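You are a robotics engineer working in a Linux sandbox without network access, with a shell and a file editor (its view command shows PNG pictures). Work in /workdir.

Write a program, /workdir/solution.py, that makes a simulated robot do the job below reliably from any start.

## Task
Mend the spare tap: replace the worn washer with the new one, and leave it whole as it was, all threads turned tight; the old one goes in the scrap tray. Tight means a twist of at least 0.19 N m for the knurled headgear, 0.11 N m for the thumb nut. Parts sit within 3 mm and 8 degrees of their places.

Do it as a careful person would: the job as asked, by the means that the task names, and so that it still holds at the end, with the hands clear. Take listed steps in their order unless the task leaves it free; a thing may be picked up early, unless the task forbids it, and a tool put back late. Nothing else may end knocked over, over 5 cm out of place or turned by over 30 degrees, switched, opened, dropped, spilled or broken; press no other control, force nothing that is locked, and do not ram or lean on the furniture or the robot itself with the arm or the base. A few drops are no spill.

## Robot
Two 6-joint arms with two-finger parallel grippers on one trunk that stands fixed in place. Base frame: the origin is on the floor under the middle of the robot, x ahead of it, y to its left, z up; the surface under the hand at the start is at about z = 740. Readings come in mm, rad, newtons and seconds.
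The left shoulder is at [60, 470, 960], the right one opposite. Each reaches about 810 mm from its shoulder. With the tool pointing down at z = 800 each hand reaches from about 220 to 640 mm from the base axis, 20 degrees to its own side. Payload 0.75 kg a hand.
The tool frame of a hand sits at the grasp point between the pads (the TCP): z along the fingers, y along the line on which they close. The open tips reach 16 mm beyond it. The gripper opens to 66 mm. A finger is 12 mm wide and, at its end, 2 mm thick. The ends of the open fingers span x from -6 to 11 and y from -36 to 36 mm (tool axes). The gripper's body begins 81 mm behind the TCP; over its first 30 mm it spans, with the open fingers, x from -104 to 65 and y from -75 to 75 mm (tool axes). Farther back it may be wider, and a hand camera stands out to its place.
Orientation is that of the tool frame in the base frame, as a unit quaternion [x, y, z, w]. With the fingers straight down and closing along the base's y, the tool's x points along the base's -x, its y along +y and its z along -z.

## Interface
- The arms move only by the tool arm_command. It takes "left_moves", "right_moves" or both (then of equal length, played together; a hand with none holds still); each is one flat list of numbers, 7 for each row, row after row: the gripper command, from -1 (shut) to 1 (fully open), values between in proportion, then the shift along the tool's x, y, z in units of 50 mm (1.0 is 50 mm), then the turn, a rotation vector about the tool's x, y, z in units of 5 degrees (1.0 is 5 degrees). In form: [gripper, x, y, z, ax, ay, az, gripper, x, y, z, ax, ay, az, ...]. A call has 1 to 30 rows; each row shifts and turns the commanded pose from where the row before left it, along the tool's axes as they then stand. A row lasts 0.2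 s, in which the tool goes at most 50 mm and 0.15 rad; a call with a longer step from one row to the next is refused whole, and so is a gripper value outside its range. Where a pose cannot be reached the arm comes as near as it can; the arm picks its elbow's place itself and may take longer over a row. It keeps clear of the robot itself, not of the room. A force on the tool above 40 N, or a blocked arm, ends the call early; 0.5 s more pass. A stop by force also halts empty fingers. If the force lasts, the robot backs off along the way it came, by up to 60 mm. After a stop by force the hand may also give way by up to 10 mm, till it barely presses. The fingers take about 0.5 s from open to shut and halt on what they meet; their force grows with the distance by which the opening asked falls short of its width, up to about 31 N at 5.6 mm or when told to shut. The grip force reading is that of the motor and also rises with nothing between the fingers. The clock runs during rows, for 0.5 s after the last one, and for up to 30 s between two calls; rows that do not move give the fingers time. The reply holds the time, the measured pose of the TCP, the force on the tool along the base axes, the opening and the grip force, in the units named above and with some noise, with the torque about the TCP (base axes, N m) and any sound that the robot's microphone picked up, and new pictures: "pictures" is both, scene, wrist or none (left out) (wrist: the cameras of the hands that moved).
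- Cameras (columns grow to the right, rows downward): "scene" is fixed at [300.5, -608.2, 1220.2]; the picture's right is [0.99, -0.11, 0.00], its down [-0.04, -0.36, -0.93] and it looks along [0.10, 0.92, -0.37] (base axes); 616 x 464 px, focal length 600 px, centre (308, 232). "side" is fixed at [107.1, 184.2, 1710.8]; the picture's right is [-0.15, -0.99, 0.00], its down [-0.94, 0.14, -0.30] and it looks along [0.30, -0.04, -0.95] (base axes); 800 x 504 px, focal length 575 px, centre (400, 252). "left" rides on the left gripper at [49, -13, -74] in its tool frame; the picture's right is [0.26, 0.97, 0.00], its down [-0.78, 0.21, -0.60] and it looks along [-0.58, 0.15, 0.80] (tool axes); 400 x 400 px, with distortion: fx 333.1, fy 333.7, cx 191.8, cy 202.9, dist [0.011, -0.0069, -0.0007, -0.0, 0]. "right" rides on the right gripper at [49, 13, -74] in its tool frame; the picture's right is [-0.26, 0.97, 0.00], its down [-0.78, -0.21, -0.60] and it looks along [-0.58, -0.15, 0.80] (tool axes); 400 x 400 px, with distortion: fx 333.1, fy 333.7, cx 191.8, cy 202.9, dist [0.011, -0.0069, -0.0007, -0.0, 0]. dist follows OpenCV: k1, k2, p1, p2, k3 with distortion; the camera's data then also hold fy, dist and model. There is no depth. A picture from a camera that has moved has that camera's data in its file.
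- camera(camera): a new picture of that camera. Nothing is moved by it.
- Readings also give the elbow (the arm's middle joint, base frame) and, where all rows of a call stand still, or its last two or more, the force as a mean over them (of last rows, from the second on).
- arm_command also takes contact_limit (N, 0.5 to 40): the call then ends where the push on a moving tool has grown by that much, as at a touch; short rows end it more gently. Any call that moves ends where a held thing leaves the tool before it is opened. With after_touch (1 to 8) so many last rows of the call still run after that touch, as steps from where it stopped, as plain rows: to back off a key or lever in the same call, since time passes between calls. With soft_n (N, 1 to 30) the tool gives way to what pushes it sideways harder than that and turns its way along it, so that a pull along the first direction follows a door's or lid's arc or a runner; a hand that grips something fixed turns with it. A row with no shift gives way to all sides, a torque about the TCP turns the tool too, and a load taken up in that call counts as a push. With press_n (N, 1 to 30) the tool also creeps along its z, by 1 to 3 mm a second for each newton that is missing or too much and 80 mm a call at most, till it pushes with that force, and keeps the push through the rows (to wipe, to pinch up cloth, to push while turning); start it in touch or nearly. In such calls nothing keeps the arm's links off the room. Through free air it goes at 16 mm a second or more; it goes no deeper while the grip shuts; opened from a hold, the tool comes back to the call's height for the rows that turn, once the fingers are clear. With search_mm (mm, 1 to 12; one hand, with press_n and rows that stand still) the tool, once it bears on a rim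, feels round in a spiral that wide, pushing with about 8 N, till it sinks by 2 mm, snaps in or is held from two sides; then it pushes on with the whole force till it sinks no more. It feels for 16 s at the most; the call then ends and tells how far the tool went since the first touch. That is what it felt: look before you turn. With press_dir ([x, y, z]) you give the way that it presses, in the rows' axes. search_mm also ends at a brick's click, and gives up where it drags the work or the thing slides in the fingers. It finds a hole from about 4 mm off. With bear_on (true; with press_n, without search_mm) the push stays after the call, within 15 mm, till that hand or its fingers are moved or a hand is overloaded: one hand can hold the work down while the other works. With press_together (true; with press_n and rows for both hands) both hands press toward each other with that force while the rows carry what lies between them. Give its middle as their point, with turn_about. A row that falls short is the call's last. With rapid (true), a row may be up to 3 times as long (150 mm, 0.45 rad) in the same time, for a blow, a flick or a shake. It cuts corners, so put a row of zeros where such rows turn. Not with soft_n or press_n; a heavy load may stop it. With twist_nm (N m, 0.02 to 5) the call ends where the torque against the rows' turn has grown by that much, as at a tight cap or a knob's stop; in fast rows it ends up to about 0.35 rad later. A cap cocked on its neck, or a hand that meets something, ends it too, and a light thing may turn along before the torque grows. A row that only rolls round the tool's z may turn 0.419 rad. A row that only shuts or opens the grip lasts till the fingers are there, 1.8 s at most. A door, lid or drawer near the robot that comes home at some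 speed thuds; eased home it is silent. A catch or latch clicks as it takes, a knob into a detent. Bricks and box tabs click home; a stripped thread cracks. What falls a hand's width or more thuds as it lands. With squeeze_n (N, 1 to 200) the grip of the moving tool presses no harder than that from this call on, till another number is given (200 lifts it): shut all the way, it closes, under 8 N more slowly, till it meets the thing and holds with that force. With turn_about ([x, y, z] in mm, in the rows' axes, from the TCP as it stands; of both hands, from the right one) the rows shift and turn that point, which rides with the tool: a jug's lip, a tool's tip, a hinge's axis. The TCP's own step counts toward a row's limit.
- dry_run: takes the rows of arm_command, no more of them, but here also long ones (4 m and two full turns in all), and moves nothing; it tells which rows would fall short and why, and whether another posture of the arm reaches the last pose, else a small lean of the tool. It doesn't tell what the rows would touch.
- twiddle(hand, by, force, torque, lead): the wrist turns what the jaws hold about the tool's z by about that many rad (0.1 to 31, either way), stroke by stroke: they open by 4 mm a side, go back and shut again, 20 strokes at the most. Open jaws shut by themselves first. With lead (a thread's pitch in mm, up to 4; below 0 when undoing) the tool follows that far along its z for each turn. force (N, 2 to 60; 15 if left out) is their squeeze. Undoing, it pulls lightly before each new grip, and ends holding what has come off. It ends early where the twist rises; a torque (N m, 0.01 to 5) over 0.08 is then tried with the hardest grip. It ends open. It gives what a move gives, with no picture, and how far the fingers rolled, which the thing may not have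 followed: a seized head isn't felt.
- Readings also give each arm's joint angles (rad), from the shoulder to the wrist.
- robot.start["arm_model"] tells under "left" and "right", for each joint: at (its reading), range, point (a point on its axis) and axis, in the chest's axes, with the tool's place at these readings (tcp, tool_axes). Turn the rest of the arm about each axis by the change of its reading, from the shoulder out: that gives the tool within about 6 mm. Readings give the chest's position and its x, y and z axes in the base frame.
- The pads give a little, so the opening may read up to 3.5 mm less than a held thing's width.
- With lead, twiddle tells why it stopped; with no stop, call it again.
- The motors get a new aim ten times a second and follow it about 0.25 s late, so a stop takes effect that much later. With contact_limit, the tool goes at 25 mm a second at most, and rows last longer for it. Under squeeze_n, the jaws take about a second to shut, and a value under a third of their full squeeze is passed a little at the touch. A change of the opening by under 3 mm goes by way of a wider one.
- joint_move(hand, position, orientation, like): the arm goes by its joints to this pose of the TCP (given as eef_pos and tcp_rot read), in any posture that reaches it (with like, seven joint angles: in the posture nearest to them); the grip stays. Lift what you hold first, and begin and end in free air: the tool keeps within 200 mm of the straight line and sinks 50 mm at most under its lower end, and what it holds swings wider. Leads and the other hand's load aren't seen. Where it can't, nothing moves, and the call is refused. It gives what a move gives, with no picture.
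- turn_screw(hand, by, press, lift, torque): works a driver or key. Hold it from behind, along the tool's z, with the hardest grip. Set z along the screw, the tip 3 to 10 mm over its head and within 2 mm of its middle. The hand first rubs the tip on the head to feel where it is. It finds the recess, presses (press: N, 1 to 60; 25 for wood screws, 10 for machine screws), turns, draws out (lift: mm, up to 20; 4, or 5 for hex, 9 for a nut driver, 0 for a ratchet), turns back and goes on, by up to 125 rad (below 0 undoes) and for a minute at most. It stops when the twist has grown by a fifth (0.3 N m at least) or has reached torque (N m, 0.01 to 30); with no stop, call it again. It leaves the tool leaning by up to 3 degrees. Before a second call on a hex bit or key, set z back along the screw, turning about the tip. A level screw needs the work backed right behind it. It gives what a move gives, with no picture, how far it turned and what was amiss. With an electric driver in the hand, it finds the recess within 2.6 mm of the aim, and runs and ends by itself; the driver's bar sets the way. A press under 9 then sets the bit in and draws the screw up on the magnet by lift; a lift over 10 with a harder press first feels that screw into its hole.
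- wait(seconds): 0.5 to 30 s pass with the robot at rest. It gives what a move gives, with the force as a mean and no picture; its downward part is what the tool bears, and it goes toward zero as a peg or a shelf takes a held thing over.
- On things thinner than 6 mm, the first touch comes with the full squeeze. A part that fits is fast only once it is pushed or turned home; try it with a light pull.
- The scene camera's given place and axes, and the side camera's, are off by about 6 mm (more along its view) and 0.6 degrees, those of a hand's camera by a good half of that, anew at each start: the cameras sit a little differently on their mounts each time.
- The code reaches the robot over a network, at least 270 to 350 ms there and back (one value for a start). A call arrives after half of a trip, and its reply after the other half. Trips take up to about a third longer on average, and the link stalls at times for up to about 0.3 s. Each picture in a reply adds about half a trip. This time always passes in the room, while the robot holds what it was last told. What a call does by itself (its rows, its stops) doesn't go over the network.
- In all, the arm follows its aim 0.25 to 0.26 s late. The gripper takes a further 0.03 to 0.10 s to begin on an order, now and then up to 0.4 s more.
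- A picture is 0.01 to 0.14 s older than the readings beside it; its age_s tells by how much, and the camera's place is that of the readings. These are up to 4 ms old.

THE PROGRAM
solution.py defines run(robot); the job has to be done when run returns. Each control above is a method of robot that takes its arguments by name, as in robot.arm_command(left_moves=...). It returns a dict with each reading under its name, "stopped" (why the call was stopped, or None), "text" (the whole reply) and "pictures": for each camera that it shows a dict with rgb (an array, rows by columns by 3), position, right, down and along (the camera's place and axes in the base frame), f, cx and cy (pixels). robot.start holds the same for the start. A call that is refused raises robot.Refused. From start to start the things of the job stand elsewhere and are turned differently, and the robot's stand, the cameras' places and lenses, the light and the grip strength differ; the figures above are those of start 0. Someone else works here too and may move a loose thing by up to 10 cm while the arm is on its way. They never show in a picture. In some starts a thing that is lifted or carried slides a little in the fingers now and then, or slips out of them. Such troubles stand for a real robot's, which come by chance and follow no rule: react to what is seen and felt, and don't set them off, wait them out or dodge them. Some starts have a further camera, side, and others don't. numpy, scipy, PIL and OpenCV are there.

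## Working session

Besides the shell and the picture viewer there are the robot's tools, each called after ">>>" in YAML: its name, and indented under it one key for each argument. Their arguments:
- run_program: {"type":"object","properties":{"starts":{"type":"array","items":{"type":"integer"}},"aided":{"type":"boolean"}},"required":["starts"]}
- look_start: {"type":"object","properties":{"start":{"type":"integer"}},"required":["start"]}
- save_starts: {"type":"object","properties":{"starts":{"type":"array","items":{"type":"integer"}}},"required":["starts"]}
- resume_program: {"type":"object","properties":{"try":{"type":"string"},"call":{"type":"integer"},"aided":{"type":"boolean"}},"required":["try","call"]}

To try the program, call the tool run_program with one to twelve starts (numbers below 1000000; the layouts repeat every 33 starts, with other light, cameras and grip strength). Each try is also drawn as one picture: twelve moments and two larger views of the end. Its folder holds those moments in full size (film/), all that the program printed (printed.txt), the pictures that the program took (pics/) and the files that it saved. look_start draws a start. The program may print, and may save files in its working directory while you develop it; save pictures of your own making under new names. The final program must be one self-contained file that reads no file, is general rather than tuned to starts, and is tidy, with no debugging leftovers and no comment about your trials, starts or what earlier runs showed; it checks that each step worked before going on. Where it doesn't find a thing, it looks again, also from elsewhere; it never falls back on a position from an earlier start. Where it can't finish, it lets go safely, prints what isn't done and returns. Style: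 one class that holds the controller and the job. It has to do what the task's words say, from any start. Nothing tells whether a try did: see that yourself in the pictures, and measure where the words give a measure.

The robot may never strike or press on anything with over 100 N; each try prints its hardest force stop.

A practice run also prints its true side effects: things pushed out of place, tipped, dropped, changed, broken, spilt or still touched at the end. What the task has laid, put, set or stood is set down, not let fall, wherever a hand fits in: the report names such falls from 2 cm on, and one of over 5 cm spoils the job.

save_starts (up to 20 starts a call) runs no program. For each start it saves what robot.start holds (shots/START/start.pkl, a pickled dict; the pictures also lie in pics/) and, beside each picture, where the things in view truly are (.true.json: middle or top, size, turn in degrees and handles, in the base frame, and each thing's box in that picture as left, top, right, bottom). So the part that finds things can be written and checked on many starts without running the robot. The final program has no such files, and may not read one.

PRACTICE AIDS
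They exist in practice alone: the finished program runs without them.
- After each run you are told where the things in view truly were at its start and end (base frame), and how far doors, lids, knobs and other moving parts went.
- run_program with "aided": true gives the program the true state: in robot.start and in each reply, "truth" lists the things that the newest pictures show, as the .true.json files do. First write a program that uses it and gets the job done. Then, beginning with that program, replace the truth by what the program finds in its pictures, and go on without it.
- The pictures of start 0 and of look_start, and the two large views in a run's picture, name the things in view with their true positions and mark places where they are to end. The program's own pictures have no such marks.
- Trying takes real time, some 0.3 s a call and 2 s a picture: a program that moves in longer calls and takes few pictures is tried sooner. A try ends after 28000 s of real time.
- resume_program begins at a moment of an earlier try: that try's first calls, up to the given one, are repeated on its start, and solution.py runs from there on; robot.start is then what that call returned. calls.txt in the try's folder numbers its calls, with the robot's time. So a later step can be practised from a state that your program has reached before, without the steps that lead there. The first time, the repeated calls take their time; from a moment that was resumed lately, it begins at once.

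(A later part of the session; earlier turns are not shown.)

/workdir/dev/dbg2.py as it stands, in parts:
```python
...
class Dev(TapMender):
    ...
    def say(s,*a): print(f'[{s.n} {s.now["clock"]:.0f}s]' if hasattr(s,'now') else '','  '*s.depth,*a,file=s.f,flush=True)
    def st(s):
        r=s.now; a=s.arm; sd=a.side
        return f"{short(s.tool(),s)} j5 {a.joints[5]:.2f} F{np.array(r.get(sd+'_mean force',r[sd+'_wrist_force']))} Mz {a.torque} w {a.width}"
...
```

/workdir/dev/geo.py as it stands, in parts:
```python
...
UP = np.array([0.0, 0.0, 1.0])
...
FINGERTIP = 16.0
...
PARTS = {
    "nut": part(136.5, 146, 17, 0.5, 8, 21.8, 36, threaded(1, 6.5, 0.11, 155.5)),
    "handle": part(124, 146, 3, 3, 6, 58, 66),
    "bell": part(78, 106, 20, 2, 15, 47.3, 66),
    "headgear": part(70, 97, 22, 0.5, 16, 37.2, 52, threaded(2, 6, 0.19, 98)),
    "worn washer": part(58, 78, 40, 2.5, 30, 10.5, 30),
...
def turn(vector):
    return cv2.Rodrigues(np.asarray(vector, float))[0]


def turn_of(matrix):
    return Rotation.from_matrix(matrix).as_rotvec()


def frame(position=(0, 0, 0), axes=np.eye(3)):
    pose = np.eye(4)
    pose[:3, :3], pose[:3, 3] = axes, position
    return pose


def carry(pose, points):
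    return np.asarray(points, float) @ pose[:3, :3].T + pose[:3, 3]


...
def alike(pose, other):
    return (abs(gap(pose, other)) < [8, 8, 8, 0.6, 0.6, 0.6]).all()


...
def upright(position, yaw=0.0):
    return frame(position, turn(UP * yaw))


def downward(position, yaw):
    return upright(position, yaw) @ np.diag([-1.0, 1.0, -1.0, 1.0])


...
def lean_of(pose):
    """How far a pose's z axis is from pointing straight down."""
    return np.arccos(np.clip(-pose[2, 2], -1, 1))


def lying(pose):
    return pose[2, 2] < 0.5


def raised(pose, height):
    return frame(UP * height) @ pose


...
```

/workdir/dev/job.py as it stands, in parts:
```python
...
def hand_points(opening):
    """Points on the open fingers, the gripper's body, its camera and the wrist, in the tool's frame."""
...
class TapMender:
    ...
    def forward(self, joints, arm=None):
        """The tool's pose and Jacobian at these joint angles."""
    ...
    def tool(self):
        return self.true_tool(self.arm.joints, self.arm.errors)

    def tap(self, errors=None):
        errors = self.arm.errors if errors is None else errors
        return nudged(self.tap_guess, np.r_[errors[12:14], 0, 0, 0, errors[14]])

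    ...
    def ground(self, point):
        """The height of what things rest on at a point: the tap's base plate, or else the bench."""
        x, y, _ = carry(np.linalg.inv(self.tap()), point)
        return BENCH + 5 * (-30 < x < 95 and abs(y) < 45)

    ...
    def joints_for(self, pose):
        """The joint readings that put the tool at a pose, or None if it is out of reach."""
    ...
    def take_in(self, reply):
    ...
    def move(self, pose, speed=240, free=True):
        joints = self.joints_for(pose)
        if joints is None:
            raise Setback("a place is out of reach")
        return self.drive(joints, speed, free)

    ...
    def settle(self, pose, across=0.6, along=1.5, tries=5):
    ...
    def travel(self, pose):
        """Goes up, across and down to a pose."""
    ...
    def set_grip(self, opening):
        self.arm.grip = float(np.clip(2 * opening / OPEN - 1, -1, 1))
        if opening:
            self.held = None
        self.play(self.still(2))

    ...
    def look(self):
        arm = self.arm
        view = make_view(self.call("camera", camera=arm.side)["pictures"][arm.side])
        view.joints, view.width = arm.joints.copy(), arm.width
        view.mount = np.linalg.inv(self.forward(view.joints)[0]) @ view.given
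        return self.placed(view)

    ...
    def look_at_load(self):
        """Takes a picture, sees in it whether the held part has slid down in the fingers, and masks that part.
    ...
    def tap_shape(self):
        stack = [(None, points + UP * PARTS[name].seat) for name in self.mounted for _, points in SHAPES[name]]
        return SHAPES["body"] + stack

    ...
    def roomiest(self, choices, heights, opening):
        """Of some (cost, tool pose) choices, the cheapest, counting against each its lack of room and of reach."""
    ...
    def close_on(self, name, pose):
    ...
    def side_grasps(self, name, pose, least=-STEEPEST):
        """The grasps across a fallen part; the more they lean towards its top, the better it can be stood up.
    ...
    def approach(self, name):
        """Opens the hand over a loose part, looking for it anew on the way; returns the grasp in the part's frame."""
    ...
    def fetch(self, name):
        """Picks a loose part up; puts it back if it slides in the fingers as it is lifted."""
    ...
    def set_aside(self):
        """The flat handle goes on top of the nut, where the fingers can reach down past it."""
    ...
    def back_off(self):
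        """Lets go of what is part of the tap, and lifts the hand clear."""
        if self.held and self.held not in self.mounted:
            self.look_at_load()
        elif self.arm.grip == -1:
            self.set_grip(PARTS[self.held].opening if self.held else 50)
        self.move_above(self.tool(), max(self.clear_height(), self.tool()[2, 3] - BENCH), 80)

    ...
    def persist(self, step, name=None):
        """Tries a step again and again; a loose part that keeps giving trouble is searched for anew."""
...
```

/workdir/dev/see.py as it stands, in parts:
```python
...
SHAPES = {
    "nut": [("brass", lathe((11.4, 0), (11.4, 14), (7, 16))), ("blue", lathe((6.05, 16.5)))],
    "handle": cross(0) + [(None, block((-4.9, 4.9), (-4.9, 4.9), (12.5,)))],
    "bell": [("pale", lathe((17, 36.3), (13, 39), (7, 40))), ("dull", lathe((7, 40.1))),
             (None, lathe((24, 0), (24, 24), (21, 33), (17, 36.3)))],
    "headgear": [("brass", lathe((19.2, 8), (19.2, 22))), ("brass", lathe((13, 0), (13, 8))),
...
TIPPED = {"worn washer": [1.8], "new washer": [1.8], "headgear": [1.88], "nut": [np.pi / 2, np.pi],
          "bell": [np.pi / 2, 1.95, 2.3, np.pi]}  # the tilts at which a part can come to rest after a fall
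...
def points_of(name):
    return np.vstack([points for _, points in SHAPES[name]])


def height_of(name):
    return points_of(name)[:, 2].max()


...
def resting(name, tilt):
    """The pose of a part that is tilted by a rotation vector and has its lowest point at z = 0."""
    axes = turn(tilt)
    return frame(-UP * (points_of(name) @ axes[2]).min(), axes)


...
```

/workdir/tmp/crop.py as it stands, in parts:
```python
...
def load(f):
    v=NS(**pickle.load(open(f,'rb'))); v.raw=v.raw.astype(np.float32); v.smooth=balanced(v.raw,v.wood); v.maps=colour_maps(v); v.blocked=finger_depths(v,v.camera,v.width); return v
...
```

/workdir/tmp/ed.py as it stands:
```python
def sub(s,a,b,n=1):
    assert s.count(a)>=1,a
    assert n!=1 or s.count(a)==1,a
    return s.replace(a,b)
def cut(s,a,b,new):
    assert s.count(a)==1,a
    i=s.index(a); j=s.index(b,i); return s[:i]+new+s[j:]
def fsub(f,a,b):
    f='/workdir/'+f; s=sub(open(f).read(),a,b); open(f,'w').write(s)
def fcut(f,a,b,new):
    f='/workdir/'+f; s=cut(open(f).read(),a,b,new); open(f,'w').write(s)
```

```bash
cd /workdir && sed -n 455,560p runs/071_start130/log.txt | cut -c1-230; sed -n 832p runs/071_start130/log.txt | cut -c1-900; grep -n "look.*headgear" runs/071_start130/log.txt | cut -c1-120 | awk '{$1="";$2="";print}' | awk '{k=$4 $5 $6 $7 $8 $9 $10; if(k!=p)print; p=k}'
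```

```text
[181 428s]          > free_place headgear
[181 428s]          < free_place (array([250.,  40., 740.]), np.float64(-1.6782225994697795)) 
[181 428s]          > look_past [250.  40. 740.] -1.68
[182 435s]            · move [-0.54  0.92  2.59] [-0.09 -0.01  0.09] <[  1.22  -1.08 139.29] y156 l[-0.51 -0.1 ]> j5 -2.61 F[ 5.5 -6.4 -2.2] Mz -0.01 w 37.1
[183 440s]            · move [ 0.77 -1.8   0.67] [-0.4  -0.18  0.09] <[-20.24 -13.21 169.33] y-96 l[-0.18  0.4 ]> j5 -0.66 F[ 0.2  0.  -2.4] Mz 0.01 w 36.7
[183 440s]            > look_at_load
[184 440s]              · look 24 headgear [-20.4 -12.4] z145.0 y139.0 t1
[184 440s]            < look_at_load view24 in_hand [ 0.31  0.04 22.87]
[184 440s]          < look_past view24 
[184 440s]          > stand [250.  40. 740.] -1.68
[185 444s]            !! arm_command {'stopped': 'stopped in row 8 (left hand): the held thing left the tool; the commanded pose is now the measured one', 'stopped in row 8 (left hand)': 'the held thing left the tool; the commande
[185 444s]          X stand the headgear slipped in the fingers
[185 444s]        X stand_on_bench the headgear slipped in the fingers
[185 444s]      X set_aside the headgear slipped in the fingers
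[185 444s]    X take_off the headgear slipped in the fingers
[186 444s]    · look 25 headgear [ 11.  -34.3] z-17.0 y92.0 t108
[186 444s]    > recover headgear
[186 444s]      > back_off
[186 444s]        > set_grip 50
[187 446s]        < set_grip  <[-73.46 -52.74 143.36] y-96 l[ 0.79 -0.22]> j5 -0.51 F[ 0.17 -0.41  0.38] Mz -0.03 w 50.0
[188 448s]        · move [0. 0. 0.] [0. 0. 0.] <[-73.46 -52.74 143.36] y-96 l[ 0.79 -0.22]> j5 -0.51 F[ 0.7  -1.25  0.28] Mz -0.04 w 50.0
[188 448s]      > inspect headgear
[189 450s]        · move [ 0.92 -0.82  2.23] [-0.29 -0.06  0.11] <[-74.37 -51.97 171.77] y-96 l[0.73 0.07]> j5 -0.51 F[ 1.1 -2.4 -0.5] Mz -0.03 w 50.0
[190 452s]        · move [-0.95  0.72  0.89] [ 0.22 -0.26 -0.33] <[ -0.34  11.24 173.11] y-83 l[-0.25 -0.22]> j5 -0.51 F[-0.5  0.2 -1.2] Mz 0.06 w 50.0
[191 452s]        · look 26 headgear [ 11.  -34.3] z-17.0 y92.0 t108
[191 452s]        > recentre view26
[191 452s]        < recentre  tap [324.08  93.81]
[191 452s]      < inspect {pose=<[ 0.  0. 70.] y-0 l[0. 0.]> score=0.00 rise=-0.00} 
[191 452s]    MARK take_off ('headgear',) 191
[191 452s]    > take_off headgear
[191 452s]      > fetch headgear
[191 452s]        > approach headgear
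[191 452s]          > set_grip 66.00
[192 454s]          < set_grip  <[ -0.21  11.78 173.08] y-83 l[-0.1  -0.05]> j5 -0.51 F[-0.54  1.36 -0.92] Mz -0.06 w 65.9
[192 454s]          > search headgear
[193 458s]            · move [1.47 1.68 0.86] [-0.08 -0.28  0.39] <[-32.64  42.54 310.61] y-69 l[-13.87  19.72]> j5 -0.26 F[-0.8  1.2 -1.3] Mz -0.02 w 65.9
[194 458s]            · look 27 headgear [ 11.  -34.3] z-17.0 y92.0 t108
[194 458s]            > spot view27 headgear []
[194 458s]            < spot {pose=<[ -9.26 -41.07   5.  ] y0 l[ 0. -0.]> score=0.89} 
[194 458s]          > best_grasp headgear
[194 458s]          < best_grasp <[ -9.56 -42.27  26.93] y76 l[2.34 9.67]> 
[196 467s]          · move [-0.93 -1.92  1.76] [-0.49 -0.44 -0.1 ] <[-14.67 -65.77 123.23] y77 l[ 1.89 10.15]> j5 2.46 F[-2.2  3.3 -0.2] Mz -0.02 w 65.9
[197 469s]          · move [-1.16 -0.97  0.97] [ 0.07 -0.04  0.02] <[-14.51 -66.63  87.38] y76 l[2.3 9.6]> j5 2.47 F[-1.1 -0.6  0.2] Mz 0.01 w 65.9
[198 469s]          · look 28 headgear [ 11.  -34.3] z-17.0 y92.0 t108
[198 469s]          > stayed headgear view28
[198 469s]            > spot view28 headgear
[198 469s]              · refit 28 {pose=<[ -8.66 -34.95   5.  ] y0 l[ 0. -0.]> score=0.73}
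[198 469s]            < spot {pose=<[-23.7  -44.12  30.58] y16 l[52.51 14.89]> score=0.85} 
[198 469s]          < stayed False 
[198 469s]          > best_grasp headgear
[198 469s]          < best_grasp <[-11.49 -40.65  35.4 ] y16 l[16.67  4.73]> 
[199 472s]          · move [0.97 0.11 2.73] [ 0.03 -0.23  0.04] <[-15.44 -66.73 122.28] y76 l[2.08 9.57]> j5 2.46 F[ 0.2  0.6 -1.8] Mz 0.01 w 65.9
[200 477s]          · move [ 0.07 -2.58  0.63] [-0.3   0.15 -0.16] <[-44.24 -47.4  124.36] y16 l[16.79  5.06]> j5 1.66 F[-0.8 -0.4 -0.6] Mz 0.03 w 65.9
[201 479s]          · move [ 0.06 -0.31 -1.29] [ 0.26  0.05 -0.25] <[-44.21 -49.57  94.12] y16 l[16.69  4.55]> j5 1.69 F[ 1.3 -2.9 -0.5] Mz 0.12 w 65.9
[202 479s]          · look 29 headgear [ 11.  -34.3] z-17.0 y92.0 t108
[202 479s]          > stayed headgear view29
[202 479s]            > spot view29 headgear
[202 479s]              · refit 29 {pose=<[-23.   -41.92  30.58] y14 l[53.05 12.83]> score=0.92}
[202 479s]            < spot {pose=<[-23.   -41.92  30.58] y14 l[53.05 12.83]> score=0.87} 
[202 479s]          < stayed True 
[202 479s]        < approach <[-332.53  -93.81 -729.37] y0 l[46.75  0.  ]> 
[202 479s]        > set_grip 52
[203 481s]        < set_grip  <[-44.31 -49.37  94.02] y16 l[16.7   4.55]> j5 1.69 F[ 1.52 -3.89 -0.69] Mz -0.03 w 51.8
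[203 481s]        > settle <[-10.66 -38.93 111.4 ] y14 l[16.84  4.07]> 1.50 3 3
[204 483s]          · move [ 1.05 -1.02  0.02] [-0.07 -0.13 -0.03] <[-11.68 -37.92 111.38] y14 l[16.72  4.15]> j5 1.56 F[-0.8  1.9  0.1] Mz 0.05 w 51.8
[205 485s]        !! arm_command {'stopped': 'stopped in row 6 (left hand): the force on the tool passed its limit at 62 N (the readings are from after the stop); the commanded pose is now the measured one', 'stopped in row 6 (lef
[205 485s]      X fetch the arm was stopped on its way
[205 485s]    X take_off the arm was stopped on its way
[206 485s]    · look 30 headgear [ 11.  -34.3] z-17.0 y92.0 t108
[206 485s]    > recover headgear
[206 485s]      > back_off
[207 488s]        · move [-0.09  0.88  3.72] [-0.04 -0.14  0.02] <[-10.57 -39.51 121.29] y14 l[17.92  4.21]> j5 1.57 F[ 1.1 -0.5 -1.5] Mz -0.03 w 52.2
[207 488s]    MARK take_off ('headgear',) 207
[207 488s]    > take_off headgear
[207 488s]      > fetch headgear
[207 488s]        > approach headgear
[207 488s]          > set_grip 66.00
[208 489s]          < set_grip  <[-11.   -38.41 121.6 ] y14 l[17.89  4.46]> j5 1.58 F[-0.27  0.81 -1.59] Mz -0.04 w 65.9
[208 489s]          > best_grasp headgear
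[208 489s]          < best_grasp <[-12.07 -39.28  34.9 ] y14 l[24.76  5.99]> 
[209 492s]          · move [0.24 0.03 0.25] [ 0.18 -0.15 -0.09] <[-53.44 -49.24 124.76] y14 l[24.62  5.86]> j5 1.79 F[ 0.7 -1.8 -0.2] Mz 0.03 w 65.9
[210 494s]          · move [-1.96  0.76 -0.1 ] [-0.02  0.3  -0.2 ] <[-51.3  -50.    86.53] y14 l[25.01  6.1 ]> j5 1.85 F[ 1.2 -3.9 -0.4] Mz 0.09 w 65.9
[211 494s]          · look 31 headgear [ 11.  -34.3] z-17.0 y92.0 t108
[211 494s]          > stayed headgear view31
[211 494s]            > spot view31 headgear
[211 494s]              · refit 31 {pose=<[-22.67 -41.72  30.58] y16 l[52.54 14.78]> score=0.91}
[211 494s]            < spot {pose=<[-24.56 -42.22  30.58] y14 l[53.06 12.77]> score=0.88} 
[211 494s]          < stayed True 
[211 494s]        < approach <[-331.61  -93.81 -730.6 ] y0 l[41.13  0.  ]> 
[211 494s]        > set_grip 52
[212 496s]        < set_grip  <[-51.95 -49.02  86.35] y14 l[24.87  6.33]> j5 1.85 F[-0.21  0.82 -0.22] Mz -0.05 w 51.8
[212 496s]        > settle <[-13.63 -39.59 110.9 ] y14 l[24.77  5.96]> 1.50 3 3
[213 498s]          · move [-2.33 -1.9   2.65] [-0.42 -0.28 -0.28] <[-11.24 -37.78 108.26] y14 l[24.48  6.46]> j5 1.72 F[-0.1  2.8 -1.6] Mz -0.06 w 51.8
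[214 500s]          · trim [0.1  0.53 0.33] [ 0.29 -0.92  0.12] <[-13.58 -40.06 110.64] y13 l[23.95  5.65]> j5 1.71 F[ 0.5  0.3 -0.2] Mz 0.0 w 51.8
[215 502s]        !! arm_command {'stopped': 'stopped in row 6 (left hand): the force on the tool passed its limit at 51 N (the readings are from after the stop); the commanded pose is now the measured one', 'stopped in row 6 (lef
[215 502s]      X fetch the arm was stopped on its way
[215 502s]    X take_off the arm was stopped on its way
[216 502s]    · look 32 headgear [ 11.  -34.3] z-17.0 y92.0 t108
[216 502s]    > recover headgear
[216 502s]      > back_off
[217 505s]        · move [ 0.96 -1.9   2.18] [-0.6  -0.67  0.14] <[-14.91 -44.06 122.86] y12 l[26.09  5.08]> j5 1.73 F[ 1.5 -6.1 -1.8] Mz -0.11 w 51.8
[217 505s]    MARK take_off ('headgear',) 217
[217 505s]    > take_off headgear
[217 505s]      > fetch headgear
[217 505s]        > approach headgear
[217 505s]          > set_grip 66.00
[341 768s]        !! arm_command {'stopped': 'stopped in row 6 (left hand): the force on the tool passed its limit at 48 N (the readings are from after the stop); the commanded pose is now the measured one', 'left hand out of reach, approached as far as the arm can': "row 5 (row 5: the arm would meet the robot's body; short by 4.0 mm and 0.0 rad)", 'stopped in row 6 (left hand)': 'the force on the tool passed its limit at 48 N (the readings are from after the stop); the commanded pose is now the measured one'}
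  · look 23 headgear [0. 0.] z70.0 y-90.0 t0
  · look 24 headgear [-20.4 -12.4] z145.0 y139.0 t1
  · look 25 headgear [ 11. -34.3] z-17.0 y92.0 t108
```

```bash
cd /workdir && sed -n 655,760p runs/071_start125/log.txt | cut -c1-200
```

```text
[274 595s]        > recentre view38
[274 595s]        < recentre  tap [342.9  203.53]
[274 595s]        > goes_on 0.95 [0. 0. 0.]
[274 595s]          > settle <[ -0.16   0.43 126.29] y54 l[-0.1   0.05]> across=1
[275 598s]            · move [ 1.06 -0.94  1.35] [-0.12 -0.06  0.12] <[ -1.2    1.33 124.93] y54 l[-0.15  0.17]> j5 1.68 F[ 0.6 -0.8 -0.5] Mz 0.04 w 37.0
[276 600s]            · trim [-0.42 -0.04  1.24] [0.13 0.2  0.12] <[  0.19   0.52 125.05] y54 l[ 0.1  -0.09]> j5 1.68 F[ 0.4  0.3 -1.7] Mz -0.01 w 37.0
[276 600s]          > sink <[-0.16  0.43 93.29] y54 l[-0.1   0.05]>
[277 602s]            · trim [ 0.38 -0.08 -0.63] [-0.01 -0.01  0.08] <[ -0.53   0.51 121.92] y54 l[-0.11  0.06]> j5 1.68 F[-1.2 -0.5 -2.1] Mz 0.02 w 37.0
[278 603s]            · trim [ 1.09 -0.44  1.43] [-0.42 -0.48  0.1 ] <[ -1.06   0.71 116.36] y54 l[-0.58  0.46]> j5 1.68 F[-0.7  0.1 -2.8] Mz 0.05 w 37.0
[279 605s]            · trim [ 0.51 -0.61  1.64] [-0.66 -0.49  0.11] <[ -0.48   0.79 112.65] y54 l[-0.58  0.71]> j5 1.68 F[-2.7  2.9 -2.1] Mz 0.02 w 37.0
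[280 607s]            · trim [ 1.41 -1.48  2.7 ] [-1.07 -0.95  0.12] <[ -1.19   1.5  108.09] y54 l[-1.05  1.11]> j5 1.68 F[-3.4  3.  -3.5] Mz 0.01 w 37.0
[281 609s]            · trim [-0.2  -0.22  0.81] [-1.01 -0.81  0.3 ] <[  0.36   0.27 102.98] y54 l[-0.9   1.05]> j5 1.68 F[ 2.   0.  -2.3] Mz -0.04 w 37.0
[282 611s]            · trim [ 0.05 -0.08  1.16] [-1.1  -1.12  0.15] <[ 0.23  0.08 99.13] y54 l[-1.22  1.15]> j5 1.68 F[-3.3  2.7 -5.2] Mz 0.02 w 37.0
[283 613s]            · trim [ 0.05 -0.08 -2.34] [-1.1  -1.12  0.15] <[ 0.23  0.08 99.13] y54 l[-1.22  1.15]> j5 1.68 F[-2.9  3.3  0.7] Mz 0.02 w 37.0
[284 614s]            · trim [-0.36  0.37 -5.74] [-1.   -1.07 -0.1 ] <[ 0.62 -0.32 99.03] y55 l[-1.17  1.04]> j5 1.68 F[-4.8  2.5  7.8] Mz 0.02 w 37.0
[285 616s]            · trim [-0.36  0.47 -5.74] [-1.   -1.07 -0.1 ] <[ 0.62 -0.42 99.03] y55 l[-1.17  1.04]> j5 1.68 F[-4.4  4.5  8.3] Mz 0.01 w 37.0
[286 618s]            · trim [-0.35  0.42 -5.74] [-1.1  -1.12  0.05] <[ 0.63 -0.42 99.02] y54 l[-1.22  1.15]> j5 1.68 F[-3.   3.   6.4] Mz 0.03 w 37.0
[287 620s]            · trim [-0.31  0.42 -5.82] [-1.06 -1.22  0.05] <[ 0.63 -0.4  99.11] y54 l[-1.32  1.1 ]> j5 1.68 F[-3.6  4.4  7.6] Mz -0.05 w 37.0
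[287 620s]          < sink 5.82 
[287 620s]          > roll -4.30 twist_nm=0.15
[288 625s]          < roll True <[ 0.23 -0.13 97.1 ] y169 l[-1.43  1.49]> j5 -2.60 F[-1.8  1.6  2.9] Mz 0.21 w 37.0
[288 625s]          > comes_up
[289 627s]            · trim [ 0.24 -0.12  7.31] [-0.02 -0.11 -0.  ] <[ 0.04 -0.01 97.29] y169 l[-1.55  1.5 ]> j5 -2.61 F[  1.8  -0.7 -16.3] Mz -0.01 w 37.0
[290 629s]            · trim [ 0.24 -0.12  9.31] [-0.02 -0.11 -0.  ] <[ 0.04 -0.01 97.29] y169 l[-1.55  1.5 ]> j5 -2.61 F[  9.1  -8.8 -15.2] Mz 0.08 w 37.0
[291 631s]            · trim [ 0.34 -0.12 11.01] [-0.02 -0.11 -0.01] <[-0.06 -0.01 97.6 ] y169 l[-1.55  1.5 ]> j5 -2.60 F[  8.6  -9.  -20. ] Mz 0.01 w 37.0
[292 633s]          < comes_up False 
[292 633s]        < goes_on True 
[292 633s]      > screw_home headgear 4.40
[292 633s]        > regrip headgear 74.40 2.62
[292 633s]          > roll_back headgear 2.62
[292 633s]            > set_grip 52
[293 634s]            < set_grip  <[ 0.33  0.19 97.6 ] y169 l[-1.45  1.38]> j5 -2.61 F[ 1.09 -0.07 -1.42] Mz -0.03 w 51.8
[293 634s]            > roll 5.22
[294 638s]            < roll True <[ 0.14 -0.42 97.7 ] y108 l[-1.43  1.46]> j5 2.61 F[-1.3 -0.6 -0.1] Mz -0.13 w 51.8
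[294 638s]          > settle <[-0.14  0.48 98.  ] y108 l[0. 0.]> 1.00 1.80 3
[295 640s]            · move [-1.49  1.24 -0.15] [-0.1   0.12 -0.19] <[ 1.33 -0.78 98.15] y108 l[0.12 0.1 ]> j5 2.61 F[ 4.1 -3.9 -1.2] Mz -0.01 w 51.8
[296 642s]            · trim [-0.96  0.62 -0.03] [-0.09 -0.04  0.13] <[ 0.82 -0.16 98.03] y107 l[-0.04  0.09]> j5 2.61 F[ 1.7 -3.5 -0.9] Mz 0.0 w 51.8
[297 644s]            · trim [ 0.36 -0.56 -0.12] [-0.45 -0.33 -0.2 ] <[-0.45  0.96 98.12] y108 l[-0.33  0.45]> j5 2.61 F[-0.5  0.1 -1.9] Mz 0.03 w 51.8
[297 644s]          > close_on headgear <[ 0.   0.  74.4] y108 l[0. 0.]>
[297 644s]            > set_grip 0
[298 645s]            < set_grip  <[-0.35  1.06 98.12] y108 l[-0.33  0.46]> j5 2.61 F[ 1.16 -1.23 -0.35] Mz -0.04 w 37.3
[298 645s]          < close_on  in_hand [ 1.34 -0.09 23.71] tilt [-0.54  0.18] part <[ 0.   0.  74.4] y108 l[ 0. -0.]> w 37.3 
[298 645s]        > roll -5.24 0.41 twist_nm=0.15
[299 650s]        < roll True <[-0.97  0.13 96.61] y168 l[-0.32  0.31]> j5 -2.62 F[ 0.4 -1.4 -0.8] Mz 0.21 w 37.0
[299 650s]        > regrip headgear 72.73 1.70
[299 650s]          > roll_back headgear 1.70
[299 650s]            > set_grip 52
[300 651s]            < set_grip  <[-0.76  0.63 96.72] y168 l[-0.31  0.43]> j5 -2.62 F[ 1.65 -2.24 -2.37] Mz 0.12 w 52.1
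[300 651s]            > roll 4.32
[301 654s]            < roll True <[-1.15  0.65 97.01] y55 l[-0.42  0.51]> j5 1.68 F[-0.4  1.  -0.9] Mz -0.06 w 52.1
[301 654s]          > settle <[ 0.29  0.4  98.  ] y55 l[0. 0.]> 1.00 1.80 3
[302 656s]            · trim [ 0.03  0.16 -1.16] [-0.15  0.15  0.16] <[ 0.24  0.22 99.16] y54 l[0.15 0.15]> j5 1.68 F[-1.4  1.5 -0.4] Mz 0.0 w 52.1
[302 656s]          > close_on headgear <[ 0.    0.   72.73] y54 l[0. 0.]>
[302 656s]            > set_grip 0
[303 658s]            < set_grip  <[ 0.04  0.33 99.15] y54 l[-0.01  0.2 ]> j5 1.68 F[-2.69  1.81  0.04] Mz 0.0 w 37.0
[303 658s]          < close_on  in_hand [ 0.37 -0.22 26.41] tilt [-0.16  0.12] part <[ 0.    0.   72.73] y54 l[ 0. -0.]> w 37.0 
[303 658s]        > roll -3.40 0.12 twist_nm=0.15
[304 669s]        < roll True <[-0.06  0.03 98.24] y-140 l[-0.12  0.26]> j5 -1.70 F[-3.3  2.  -0.2] Mz 0.12 w 37.0
[304 669s]        > regrip headgear 71.65 1.70
[304 669s]          > roll_back headgear 1.70
[304 669s]            > set_grip 52
[305 670s]            < set_grip  <[-0.55  0.53 98.34] y-140 l[-0.16  0.38]> j5 -1.71 F[-2.73  2.01 -1.24] Mz 0.05 w 51.8
[305 670s]            > roll 3.41
[306 673s]            < roll True <[-0.54  0.43 98.44] y55 l[-0.16  0.5 ]> j5 1.69 F[0.1 0.5 0.2] Mz -0.12 w 51.8
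[306 673s]          > settle <[ 0.29  0.4  98.  ] y55 l[0. 0.]> 1.00 1.80 3
[306 673s]          > close_on headgear <[ 0.    0.   71.65] y55 l[0. 0.]>
[306 673s]            > set_grip 0
[307 674s]            < set_grip  <[-0.06  0.01 98.46] y55 l[0.05 0.34]> j5 1.70 F[ 1.12 -0.98  1.18] Mz 0.06 w 37.3
[307 674s]          < close_on  in_hand [ 0.12 -0.12 26.8 ] tilt [-0.3   0.15] part <[-0.   -0.   71.65] y55 l[-0. -0.]> w 37.3 
[307 674s]        > roll -3.40 0.12 twist_nm=0.15
[308 684s]        < roll True <[-0.16  0.   97.65] y-140 l[-0.01  0.29]> j5 -1.70 F[ 2.  -1.9 -0.2] Mz 0.08 w 37.3
[308 684s]        > regrip headgear 70.57 1.70
[308 684s]          > roll_back headgear 1.70
[308 684s]            > set_grip 52
[309 685s]            < set_grip  <[-0.55  0.4  97.75] y-140 l[-0.09  0.51]> j5 -1.70 F[-0.91  0.09 -0.57] Mz 0.07 w 52.1
[309 685s]            > roll 3.40
[310 688s]            < roll True <[-1.25  0.33 98.03] y54 l[-0.26  0.46]> j5 1.68 F[-1.9  1.3 -0.1] Mz -0.1 w 52.1
[310 688s]          > settle <[ 0.29  0.4  98.  ] y54 l[0. 0.]> 1.00 1.80 3
[311 690s]            · trim [ 0.54  0.32 -0.15] [-0.45 -0.01  0.  ] <[-0.25  0.01 98.15] y54 l[-0.01  0.45]> j5 1.68 F[ 2.  -0.9 -1.3] Mz 0.01 w 52.1
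[311 690s]          > close_on headgear <[ 0.    0.   70.57] y54 l[0. 0.]>
[311 690s]            > set_grip 0
[312 691s]            < set_grip  <[-0.05  0.01 98.15] y54 l[-0.01  0.45]> j5 1.68 F[ 2.93 -2.38  0.4 ] Mz -0.04 w 37.3
[312 691s]          < close_on  in_hand [ 0.15 -0.18 27.58] tilt [-0.36  0.27] part <[ 0.   -0.   70.57] y54 l[ 0. -0.]> w 37.3 
[312 691s]        > roll -3.40 0.12 twist_nm=0.15
[313 701s]          !! arm_command {'stopped': 'stopped in row 23 (left hand): the torque grew by the amount asked; the commanded pose is now the measured one', 'stopped in row 23 (left hand)': 'the t
[313 701s]        < roll False <[-0.16  0.07 97.37] y-93 l[0.14 0.46]> j5 -0.89 F[0.5 1.2 0. ] Mz -0.27 w 37.3
[313 701s]        > tighten headgear
[313 701s]          > roll_back headgear 1.50
[313 701s]            > set_grip 52
[314 702s]            < set_grip  <[-0.16  0.07 97.37] y-92 l[0.14 0.45]> j5 -0.87 F[ 0.2   0.21 -0.09] Mz -0.1 w 52.1
[314 702s]            > roll 2.37
[315 705s]            < roll True <[-0.36  0.09 97.35] y43 l[0.02 0.5 ]> j5 1.49 F[-1.4  2.5  0.1] Mz -0.1 w 52.1
[315 705s]          > roll -0.05
[316 706s]          < roll True <[-0.55  0.19 97.46] y41 l[0.02 0.53]> j5 1.46 F[-3.4  2.   0.6] Mz 0.08 w 52.1
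[316 706s]          > roll -0.05
[317 707s]          < roll True <[-0.46  0.09 97.46] y38 l[0.05 0.47]> j5 1.41 F[-2.4  2.4 -0.6] Mz 0.1 w 52.1
[317 707s]          > roll -0.05
[318 708s]          < roll True <[-0.35  0.09 97.46] y35 l[0.05 0.51]> j5 1.35 F[-2.   2.6  1.1] Mz 0.11 w 52.1
[318 708s]          > roll -0.05
[319 710s]          < roll True <[-0.25  0.11 97.55] y32 l[-0.06  0.52]> j5 1.30 F[-0.2  0.2 -0.2] Mz 0.1 w 52.1
[319 710s]          > regrip headgear 70 1.25
[319 710s]            > roll_back headgear 1.25
[319 710s]              > set_grip 52
[320 711s]              < set_grip  <[-0.25  0.11 97.55] y32 l[-0.06  0.52]> j5 1.30 F[-0.24 -0.79 -0.61] Mz 0.11 w 52.1
[320 711s]              > roll -0.05
[321 712s]              < roll True <[-0.45  0.31 97.55] y30 l[-0.06  0.57]> j5 1.25 F[-1.   0.8 -0.1] Mz 0.08 w 52.1
```

```bash
cd /workdir && cat dev/rec.py && cat > tmp/e11.py <<'E'
import sys; sys.path.insert(0,'/workdir/tmp')
from ed import *
fsub('dev/geo.py','from scipy.spatial.transform import Rotation','from scipy.spatial import ConvexHull\nfrom scipy.spatial.transform import Rotation')
fsub('dev/job.py','''    def heights(self, without):
        """A map of how high things may stand: 0 where bare wood was seen, and just beyond the bench's edges."""
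''','''    def heights(self, without, tap=None):
        """A map of how high things may stand: 0 where bare wood was seen, and just beyond the bench's edges."""
''')
fsub('dev/job.py','''        things = [(self.tap_shape(), self.tap())] + [(SHAPES[name], pose) for name, pose in self.places.items() if name != without]
''','''        things = [(SHAPES[name], pose) for name, pose in self.places.items() if name != without]
        things.append((tap or self.tap_shape(), self.tap()))
''')
fcut('dev/job.py','    def best_grasp(self, name):','    def approach(self','''    def slanted_grasps(self, name, pose):
        """The grasps across a fallen part, also rolled about its axis so as to reach past the tap or under it."""
        hand = hand_points(PARTS[name].opening)
        hulls = [ConvexHull(carry(self.tap(), points), qhull_options="QJ").equations for _, points in self.tap_shape()[2:]]
        for cost, level in self.side_grasps(name, pose):
            for roll in (0, -0.3, 0.3, -0.6, 0.6):
                grasp = pose @ frame(axes=turn(UP * roll)) @ np.linalg.inv(pose) @ level
                points = carry(grasp, hand)
                lift = max(self.ground(grasp[:3, 3]) - points[:, 2].min(), 0) if roll else 0
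                room = min((points @ hull[:, :3].T + hull[:, 3]).max(1).min() for hull in hulls)
                if lift < 4:
                    yield cost + 100 * abs(roll) + 15 * lift + 25 * max(6 - room, 0), raised(grasp, lift)

    def best_grasp(self, name):
        """The best grasp of a loose part; one that was tried before counts for less."""
        if lying(self.places[name]):
            grasps, heights = self.slanted_grasps, self.heights(name, tap=SHAPES["body"][:2])
        else:
            grasps, heights = self.top_grasps, self.heights(name)
        choices = [(cost + 25 * sum(alike(pose, tried) for tried in self.tried_grasps), pose)
                   for cost, pose in grasps(name, self.places[name])]
        self.tried_grasps.append(self.roomiest(choices, heights, PARTS[name].opening)[1])
        return self.tried_grasps[-1]

''')
fsub('dev/job.py','''        self.set_grip(PARTS[name].opening)
        self.settle(raised(self.places[name] @ relative, height_of(name) + FINGERTIP + 6 - PARTS[name].hold), 1.5, 3, 3)
        self.move(self.places[name] @ relative, 80)
''','''        grasp, fallen = self.places[name] @ relative, lying(self.places[name])
        back = -grasp[:3, 2] if fallen else UP
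        self.set_grip(PARTS[name].opening)
        self.settle(frame(back * (height_of(name) + FINGERTIP + 6 - PARTS[name].hold)) @ grasp, 1.5, 3, 3)
        self.move(grasp, 40 if fallen else 80)
''')
fsub('dev/job.py','''        if name == "headgear" and not lying(pose):''','''        if name == "headgear" and not fallen:''')
fsub('dev/job.py','''            self.move(raised(self.tool(), 25), 80)
        if self.held:
            self.look_at_load()
            if lying(pose) or''','''            self.move(frame(back * 25) @ self.tool(), 80)
        if self.held:
            self.look_at_load()
            if fallen or''')
fsub('dev/job.py','''        self.set_grip(size.opening)
        self.move(raised(self.tool(), 20), 60)
''','''        self.set_grip(size.width + 7 if "washer" in name else size.opening)
        self.move(raised(self.tool(), 20), 60)
''')
fsub('dev/dbg2.py',"QUIET={'footprint',","QUIET={'slanted_grasps','footprint',")
E
python tmp/e11.py && cat > tmp/mc.py <<'E'
import sys,pickle,time
sys.path.insert(0,sys.argv[1])
from job import *
from scipy.spatial import ConvexHull
s=TapMender.__new__(TapMender); s.__dict__.update(pickle.load(open('/workdir/runs/071_start130/state_191.pkl','rb')))
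hulls=[ConvexHull(carry(s.tap(),p),qhull_options='QJ').equations for _,p in s.tap_shape()[2:]]
room=lambda P:min((P@h[:,:3].T+h[:,3]).max(1).min() for h in hulls)
def ev(name,pose):
    s.places[name]=pose; s.tried_grasps=[]; t=time.time(); g=s.best_grasp(name); t=time.time()-t
    H=hand_points(PARTS[name].opening); back=-g[:3,2] if hasattr(s,'slanted_grasps') else UP
    r=min(room(carry(frame(back*d)@g,H)) for d in range(0,70,5))
    if name not in keep: del s.places[name]
    else: s.places[name]=keep[name]
    return g,r,t
keep=dict(s.places)
p=upright(np.r_[s.tap()[:2,3]+[-23,-42],745],np.radians(14))@resting('headgear',[0,1.88,0])
g,r,t=ev('headgear',p); print('130:',(g[:3,3]-s.tap()[:3,3]).round(),g[:3,2].round(2),g[:3,1].round(2),'room',round(r,1),'t',round(t,1))
rng=np.random.default_rng(0)
for name in ('headgear','nut','new washer','bell'):
    R=[]
    while len(R)<12:
        c=carry(s.tap(),np.r_[rng.uniform(-50,70),rng.uniform(-65,65),0]); rest=upright(UP*s.ground(c),rng.uniform(0,6.28))@resting(name,[0,TIPPED[name][0],0])
        p=frame(np.r_[(c-carry(rest,points_of(name).mean(0)))[:2],0])@rest
        if not 0<room(carry(p,points_of(name)))<15: continue
        try: R.append(ev(name,p)[1])
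        except Setback: R.append(-99)
    print(name,np.round(R).astype(int))
E
mkdir -p tmp/old70 && for f in geo see job; do cp tmp/${f}_070.py tmp/old70/$f.py; done; (python tmp/mc.py /workdir/tmp/old70 > tmp/mc_old.txt &  python tmp/mc.py /workdir/dev > tmp/mc_new.txt; wait); cat tmp/mc_old.txt tmp/mc_new.txt
```

```text
from dbg2 import *
import glob
def run(robot):
    n=os.getcwd().split('start')[-1].split('_')[0]; clock=robot.start['clock']
    special={'110':('055_start110/state_33.pkl','nut','take_off'),'103':('055_start103/state_268.pkl','headgear','put_on')}
    if n in special:
        state,name,step=special[n]
        e=Dev(robot,'/workdir/runs/'+state); e.take_in(robot.start); e.arm.aim=e.arm.joints+SAG; e.arm.grip=-1
        e.places.pop(name,None); e.mounted=[m for m in e.mounted if m!=name]
    else:
        c=[(abs(float(l.split()[1][:-2])-clock),l) for l in open(f'/workdir/runs/056_start{n}/log.txt') if 'MARK dropped' in l]
        w=min(c)[1].split(); name=' '.join(w[4:-1]); e=Dev(robot,f'/workdir/runs/056_start{n}/state_{w[-1]}.pkl'); e.take_in(robot.start)
        step='take_off' if name=='worn washer' else 'put_on'
    e.upset.add(name); e.topic=name; count=[0]; rec=e.recover
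    def limited(n):
        count[0]+=1
        if count[0]>4 or e.k>k0+70: raise RuntimeError('enough')
        rec(n)
    e.recover=limited; k0=e.k
    try:
        e.persist(getattr(e,step),name); print('OK')
        if n=='110':
            for f,m in (('take_off','handle'),('put_on','handle'),('put_on','nut')):
                count[0]=0; k0=e.k; e.persist(getattr(e,f),m); print('OK',f,m)
    except (Setback,RuntimeError) as t: print('FAILED',t)
    except Exception: e.say(traceback.format_exc()); print(traceback.format_exc()[-500:])
    print('calls',e.n,'looks',e.k)
130: [-12. -39.  35.] [ 0.43  0.11 -0.9 ] [-0.24  0.97  0.  ] room -9.0 t 0.0
headgear [-18  -8  -4   8   5 -10 -12   3   8  14  -4  -9]
nut [  4  -6   4   6 -11   1 -11 -10   4  -6   8   2]
new washer [  7 -11 -15   7  18  10 -17 -18  -6  18 -16  -2]
bell [ 11  -3 -11  16  13   9   8  16   3  -5   8  13]
130: [ -8. -44.  35.] [ 0.07  0.54 -0.84] [-0.03  0.84  0.54] room -5.1 t 0.2
headgear [-6  8  2  6 15  1  5  7  8  8  7 -2]
nut [  7  -2   8   6 -11   0 -11  -9   4  -1   6 -12]
new washer [ 7 -5 -6  7 23 10 -1  4 -1 20 -4 12]
bell [13  0  3  6  7  9  8  8  8  4  8 11]
```

```bash
cd /workdir && cat > tmp/e12.py <<'E'
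import sys; sys.path.insert(0,'/workdir/tmp')
from ed import *
fcut('dev/job.py','    def slanted_grasps(self','    def best_grasp(self','''    def slanted_grasps(self, name, pose):
        """The grasps across a fallen part, also rolled about its axis and off its middle, so as to get past the tap."""
        size = PARTS[name]
        hand, slack = hand_points(size.opening), (size.opening - size.width) / 2 - 3
        hulls = [ConvexHull(carry(self.tap(), points), qhull_options="QJ").equations for _, points in self.tap_shape()[2:]]
        for (cost, level), roll, side in product(self.side_grasps(name, pose), (0, -0.3, 0.3, -0.6, 0.6), (0, -1, 1)):
            grasp = pose @ frame(axes=turn(UP * roll)) @ np.linalg.inv(pose) @ level @ frame([0, side * slack, 0])
            points = carry(grasp, hand)
            lift = max(self.ground(grasp[:3, 3]) - points[:, 2].min(), 0) if roll else 0
            if lift < 4:
                room = min((points @ hull[:, :3].T + hull[:, 3]).max(1).min() for hull in hulls)
                yield cost + 100 * abs(roll) + 45 * abs(side) + 15 * lift + 25 * max(6 - room, 0), raised(grasp, lift)

''')
fsub('dev/geo.py','from functools import partial\n','from functools import partial\nfrom itertools import product\n')
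fsub('dev/job.py','''        self.close_on(name, seen.pose)
        closed = self.look()
''','''        self.close_on(name, seen.pose)
        if fallen:
            aside = carry(self.in_hand, UP * PARTS[name].waist)[1] * (abs(self.in_hand[1, 2]) < 0.7)
            seen.pose = frame(-aside * self.tool()[:3, 1] * [1, 1, 0]) @ seen.pose
        closed = self.look()
''')
E
python tmp/e12.py; python tmp/mc.py /workdir/dev; cat > dev/rec2.py <<'E'
from dbg2 import *
def probe(e):
    here=e.arm.aim.copy(); out=[]
    for y in (-60,100,280):
        for yaw,lean in ((0,0),(90,0),(180,0),(-90,0),(0,25),(0,44)):
            ok=None
            for x in range(330,149,-15):
                pose=downward([x,y,762],np.radians(yaw))@frame(axes=turn([0,-np.radians(lean),0])); j=e.joints_for(pose)
                if j is None: continue
                e.arm.aim=here.copy(); top=e.joints_for(raised(pose,120))
                if top is None: continue
                a=e.forward(here)[0]; rows=[]
                for q in (top,j):
                    b=e.forward(q)[0]; st=np.linalg.inv(a)@b; rows+=[1,*(st[:3,3]/50),*(np.degrees(turn_of(st[:3,:3]))/5)]; a=b
                try: r=e.robot.dry_run(left_moves=[float(v) for v in rows])
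                except e.robot.Refused as t: r={'text':'REFUSED '+str(t)}
                if 'body' in r['text'] or 'REFUSED' in r['text']:
                    H=carry(e.forward(j)[0],hand_points(66)); k=H[:,0].argmin()
                    print(y,yaw,lean,'x',x,'read',e.forward(j)[0][:3,3].round(),'nearest',H[k].round(),r['text'][:150].replace('\n',' ')); break
            else: print(y,yaw,lean,'free')
    e.arm.aim=here
def run(robot):
    e=Dev(robot,'/workdir/runs/071_start130/state_191.pkl'); e.take_in(robot.start); name='headgear'
    count=[0]; rec=e.recover
    def limited(n):
        count[0]+=1
        if count[0]>4: raise RuntimeError('enough')
        rec(n)
    e.recover=limited
    try:
        e.persist(e.take_off,name); print('OK')
        e.fetch(name); print('lean',lean_of(e.in_hand)); e.set_aside()
    except (Setback,RuntimeError) as t: print('FAILED',t)
    except Exception: e.say(traceback.format_exc()); print(traceback.format_exc()[-500:])
    try: e.back_off(); e.travel(downward([330,100,1000],0)); probe(e)
    except Exception: print(traceback.format_exc()[-500:])
    print('calls',e.n,'looks',e.k)
E
printf "import sys; sys.path.insert(0,'/workdir/dev')\nfrom rec2 import run\n" > solution.py; sed -n 192,194p runs/071_start130/calls.txt
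```

```text
130: [ -8. -47.  32.] [ 0.07  0.54 -0.84] [-0.03  0.84  0.54] room -2.1 t 0.3
headgear [-3  8  4  6 15  1  5  7  8  8  7 -1]
nut [  7   0   8   6  -5   1 -11  -6   4  -2   8 -12]
new washer [ 7 -3 -2  7 23 10  3  4 -2 20  2  9]
bell [13  3  7  6  7  9  8  8  8  4  8 11]
192 453.7 s arm_command
193 457.9 s arm_command
194 458.3 s camera
```

>>> resume_program:
  try: "071_start130"
  call: 191
  aided: true

```text
start 130: the program ran to its end; ended at 681 s after 227 calls; force stops 1, the hardest at 46 N; side effects: none; picture: runs/072_start130/film.png
truly, at the start (base frame, mm): new washer middle [422.0, -42.0, 759.0], turned 52.0 degrees; bell cover middle [336.0, 100.0, 838.0], turned -90.0 degrees; cross handle middle [336.0, 100.0, 870.0], turned -90.0 degrees; thumb nut middle [336.0, 100.0, 885.0], turned -90.0 degrees; scrap top [391.0, 265.0, 744.0], turned -88.0 degrees; tap leaflet middle [590.0, 105.0, 873.0], turned -85.0 degrees; red tin middle [291.0, -235.0, 763.0], turned 0.0 degrees; yellow tin middle [471.0, -235.0, 763.0], turned 0.0 degrees; scrap tray middle [391.0, 265.0, 753.0], turned -88.0 degrees; rice rack middle [331.0, -375.0, 755.0], turned -90.0 degrees
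truly, at the end (base frame, mm): new washer middle [422.0, -42.0, 759.0], turned 52.0 degrees; bell cover middle [301.0, 279.0, 760.0], turned -89.0 degrees; cross handle middle [281.0, 203.0, 762.0], turned 8.0 degrees; knurled headgear middle [348.0, 66.0, 760.0], turned 92.0 degrees; thumb nut middle [282.0, 203.0, 748.0], turned 7.0 degrees; worn washer middle [336.0, 100.0, 817.0], turned -90.0 degrees; scrap top [391.0, 265.0, 744.0], turned -88.0 degrees; tap leaflet middle [590.0, 105.0, 873.0], turned -85.0 degrees; scrap tray middle [391.0, 265.0, 753.0], turned -88.0 degrees; long spoon middle [234.0, -451.0, 757.0], turned -90.0 degrees; spoon rest middle [234.0, -448.0, 748.0], turned -90.0 degrees; rice rack middle [331.0, -375.0, 755.0], turned -90.0 degrees; divider middle [341.0, -541.0, 755.0], turned -30.0 degrees; red tin middle [291.0, -235.0, 763.0], turned 0.0 degrees; tiffin frame middle [446.0, -450.0, 820.0], turned -90.0 degrees; yellow tin middle [471.0, -235.0, 763.0], turned 0.0 degrees
e robot's body; short by 40.0 mm and 0.0 rad; no clear posture reaches the last pose fr
-60 0 25 x 255 read [262. -67. 764.] nearest [ 120. -108.  929.] left hand would fall short: row 2 (row 2: the arm would meet the robot's body; short by 22.0 mm and 0.0 rad; no clear posture reaches the last pose fr
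-60 0 44 x 270 read [273. -69. 764.] nearest [  87. -108.  877.] left hand would fall short: row 2 (row 2: the arm would meet the robot's body; short by 53.0 mm and 0.0 rad; no clear posture reaches the last pose fr
100 0 0 x 195 read [203.  96. 761.] nearest [119.  65. 827.] left hand would fall short: row 2 (row 2: the arm would meet the robot's body; short by 21.0 mm and 0.0 rad; no clear posture reaches the last pose fr
100 90 0 x 210 read [218.  96. 761.] nearest [137.  36. 870.] left hand would fall short: row 2 (row 2: the arm would meet the robot's body; short by 45.0 mm and 0.0 rad; no clear posture reaches the last pose fr
100 180 0 free
100 -90 0 x 210 read [218.  96. 761.] nearest [135.  -3. 871.] left hand would fall short: row 2 (row 2: the arm would meet the robot's body; short by 45.0 mm and 0.0 rad; no clear posture reaches the last pose fr
100 0 25 x 255 read [257.  92. 762.] nearest [119.  52. 931.] left hand would fall short: row 2 (row 2: the arm would meet the robot's body; short by 27.0 mm and 0.0 rad; no clear posture reaches the last pose fr
100 0 44 x 270 read [269.  91. 761.] nearest [ 85.  52. 878.] left hand would fall short: row 2 (row 2: the arm would meet the robot's body; short by 56.0 mm and 0.0 rad; no clear posture reaches the last pose fr
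280 0 0 x 195 read [201. 277. 762.] nearest [118. 246. 828.] left hand would fall short: row 2 (row 2: the arm would meet the robot's body; short by 27.0 mm and 0.0 rad; no clear posture reaches the last pose fr
280 90 0 x 210 read [216. 277. 762.] nearest [135. 217. 871.] left hand would fall short: row 2 (row 2: the arm would meet the robot's body; short by 49.0 mm and 0.0 rad; no clear posture reaches the last pose fr
280 180 0 free
280 -90 0 x 210 read [216. 277. 762.] nearest [134. 178. 872.] left hand would fall short: row 2 (row 2: the arm would meet the robot's body; short by 49.0 mm and 0.0 rad; no clear posture reaches the last pose fr
280 0 25 x 270 read [266. 274. 760.] nearest [133. 233. 932.] left hand would fall short: row 2 (row 2: the arm would meet the robot's body; short by 4.0 mm and 0.0 rad; another posture of the arm reaches the las
280 0 44 free
calls 268 looks 50
```

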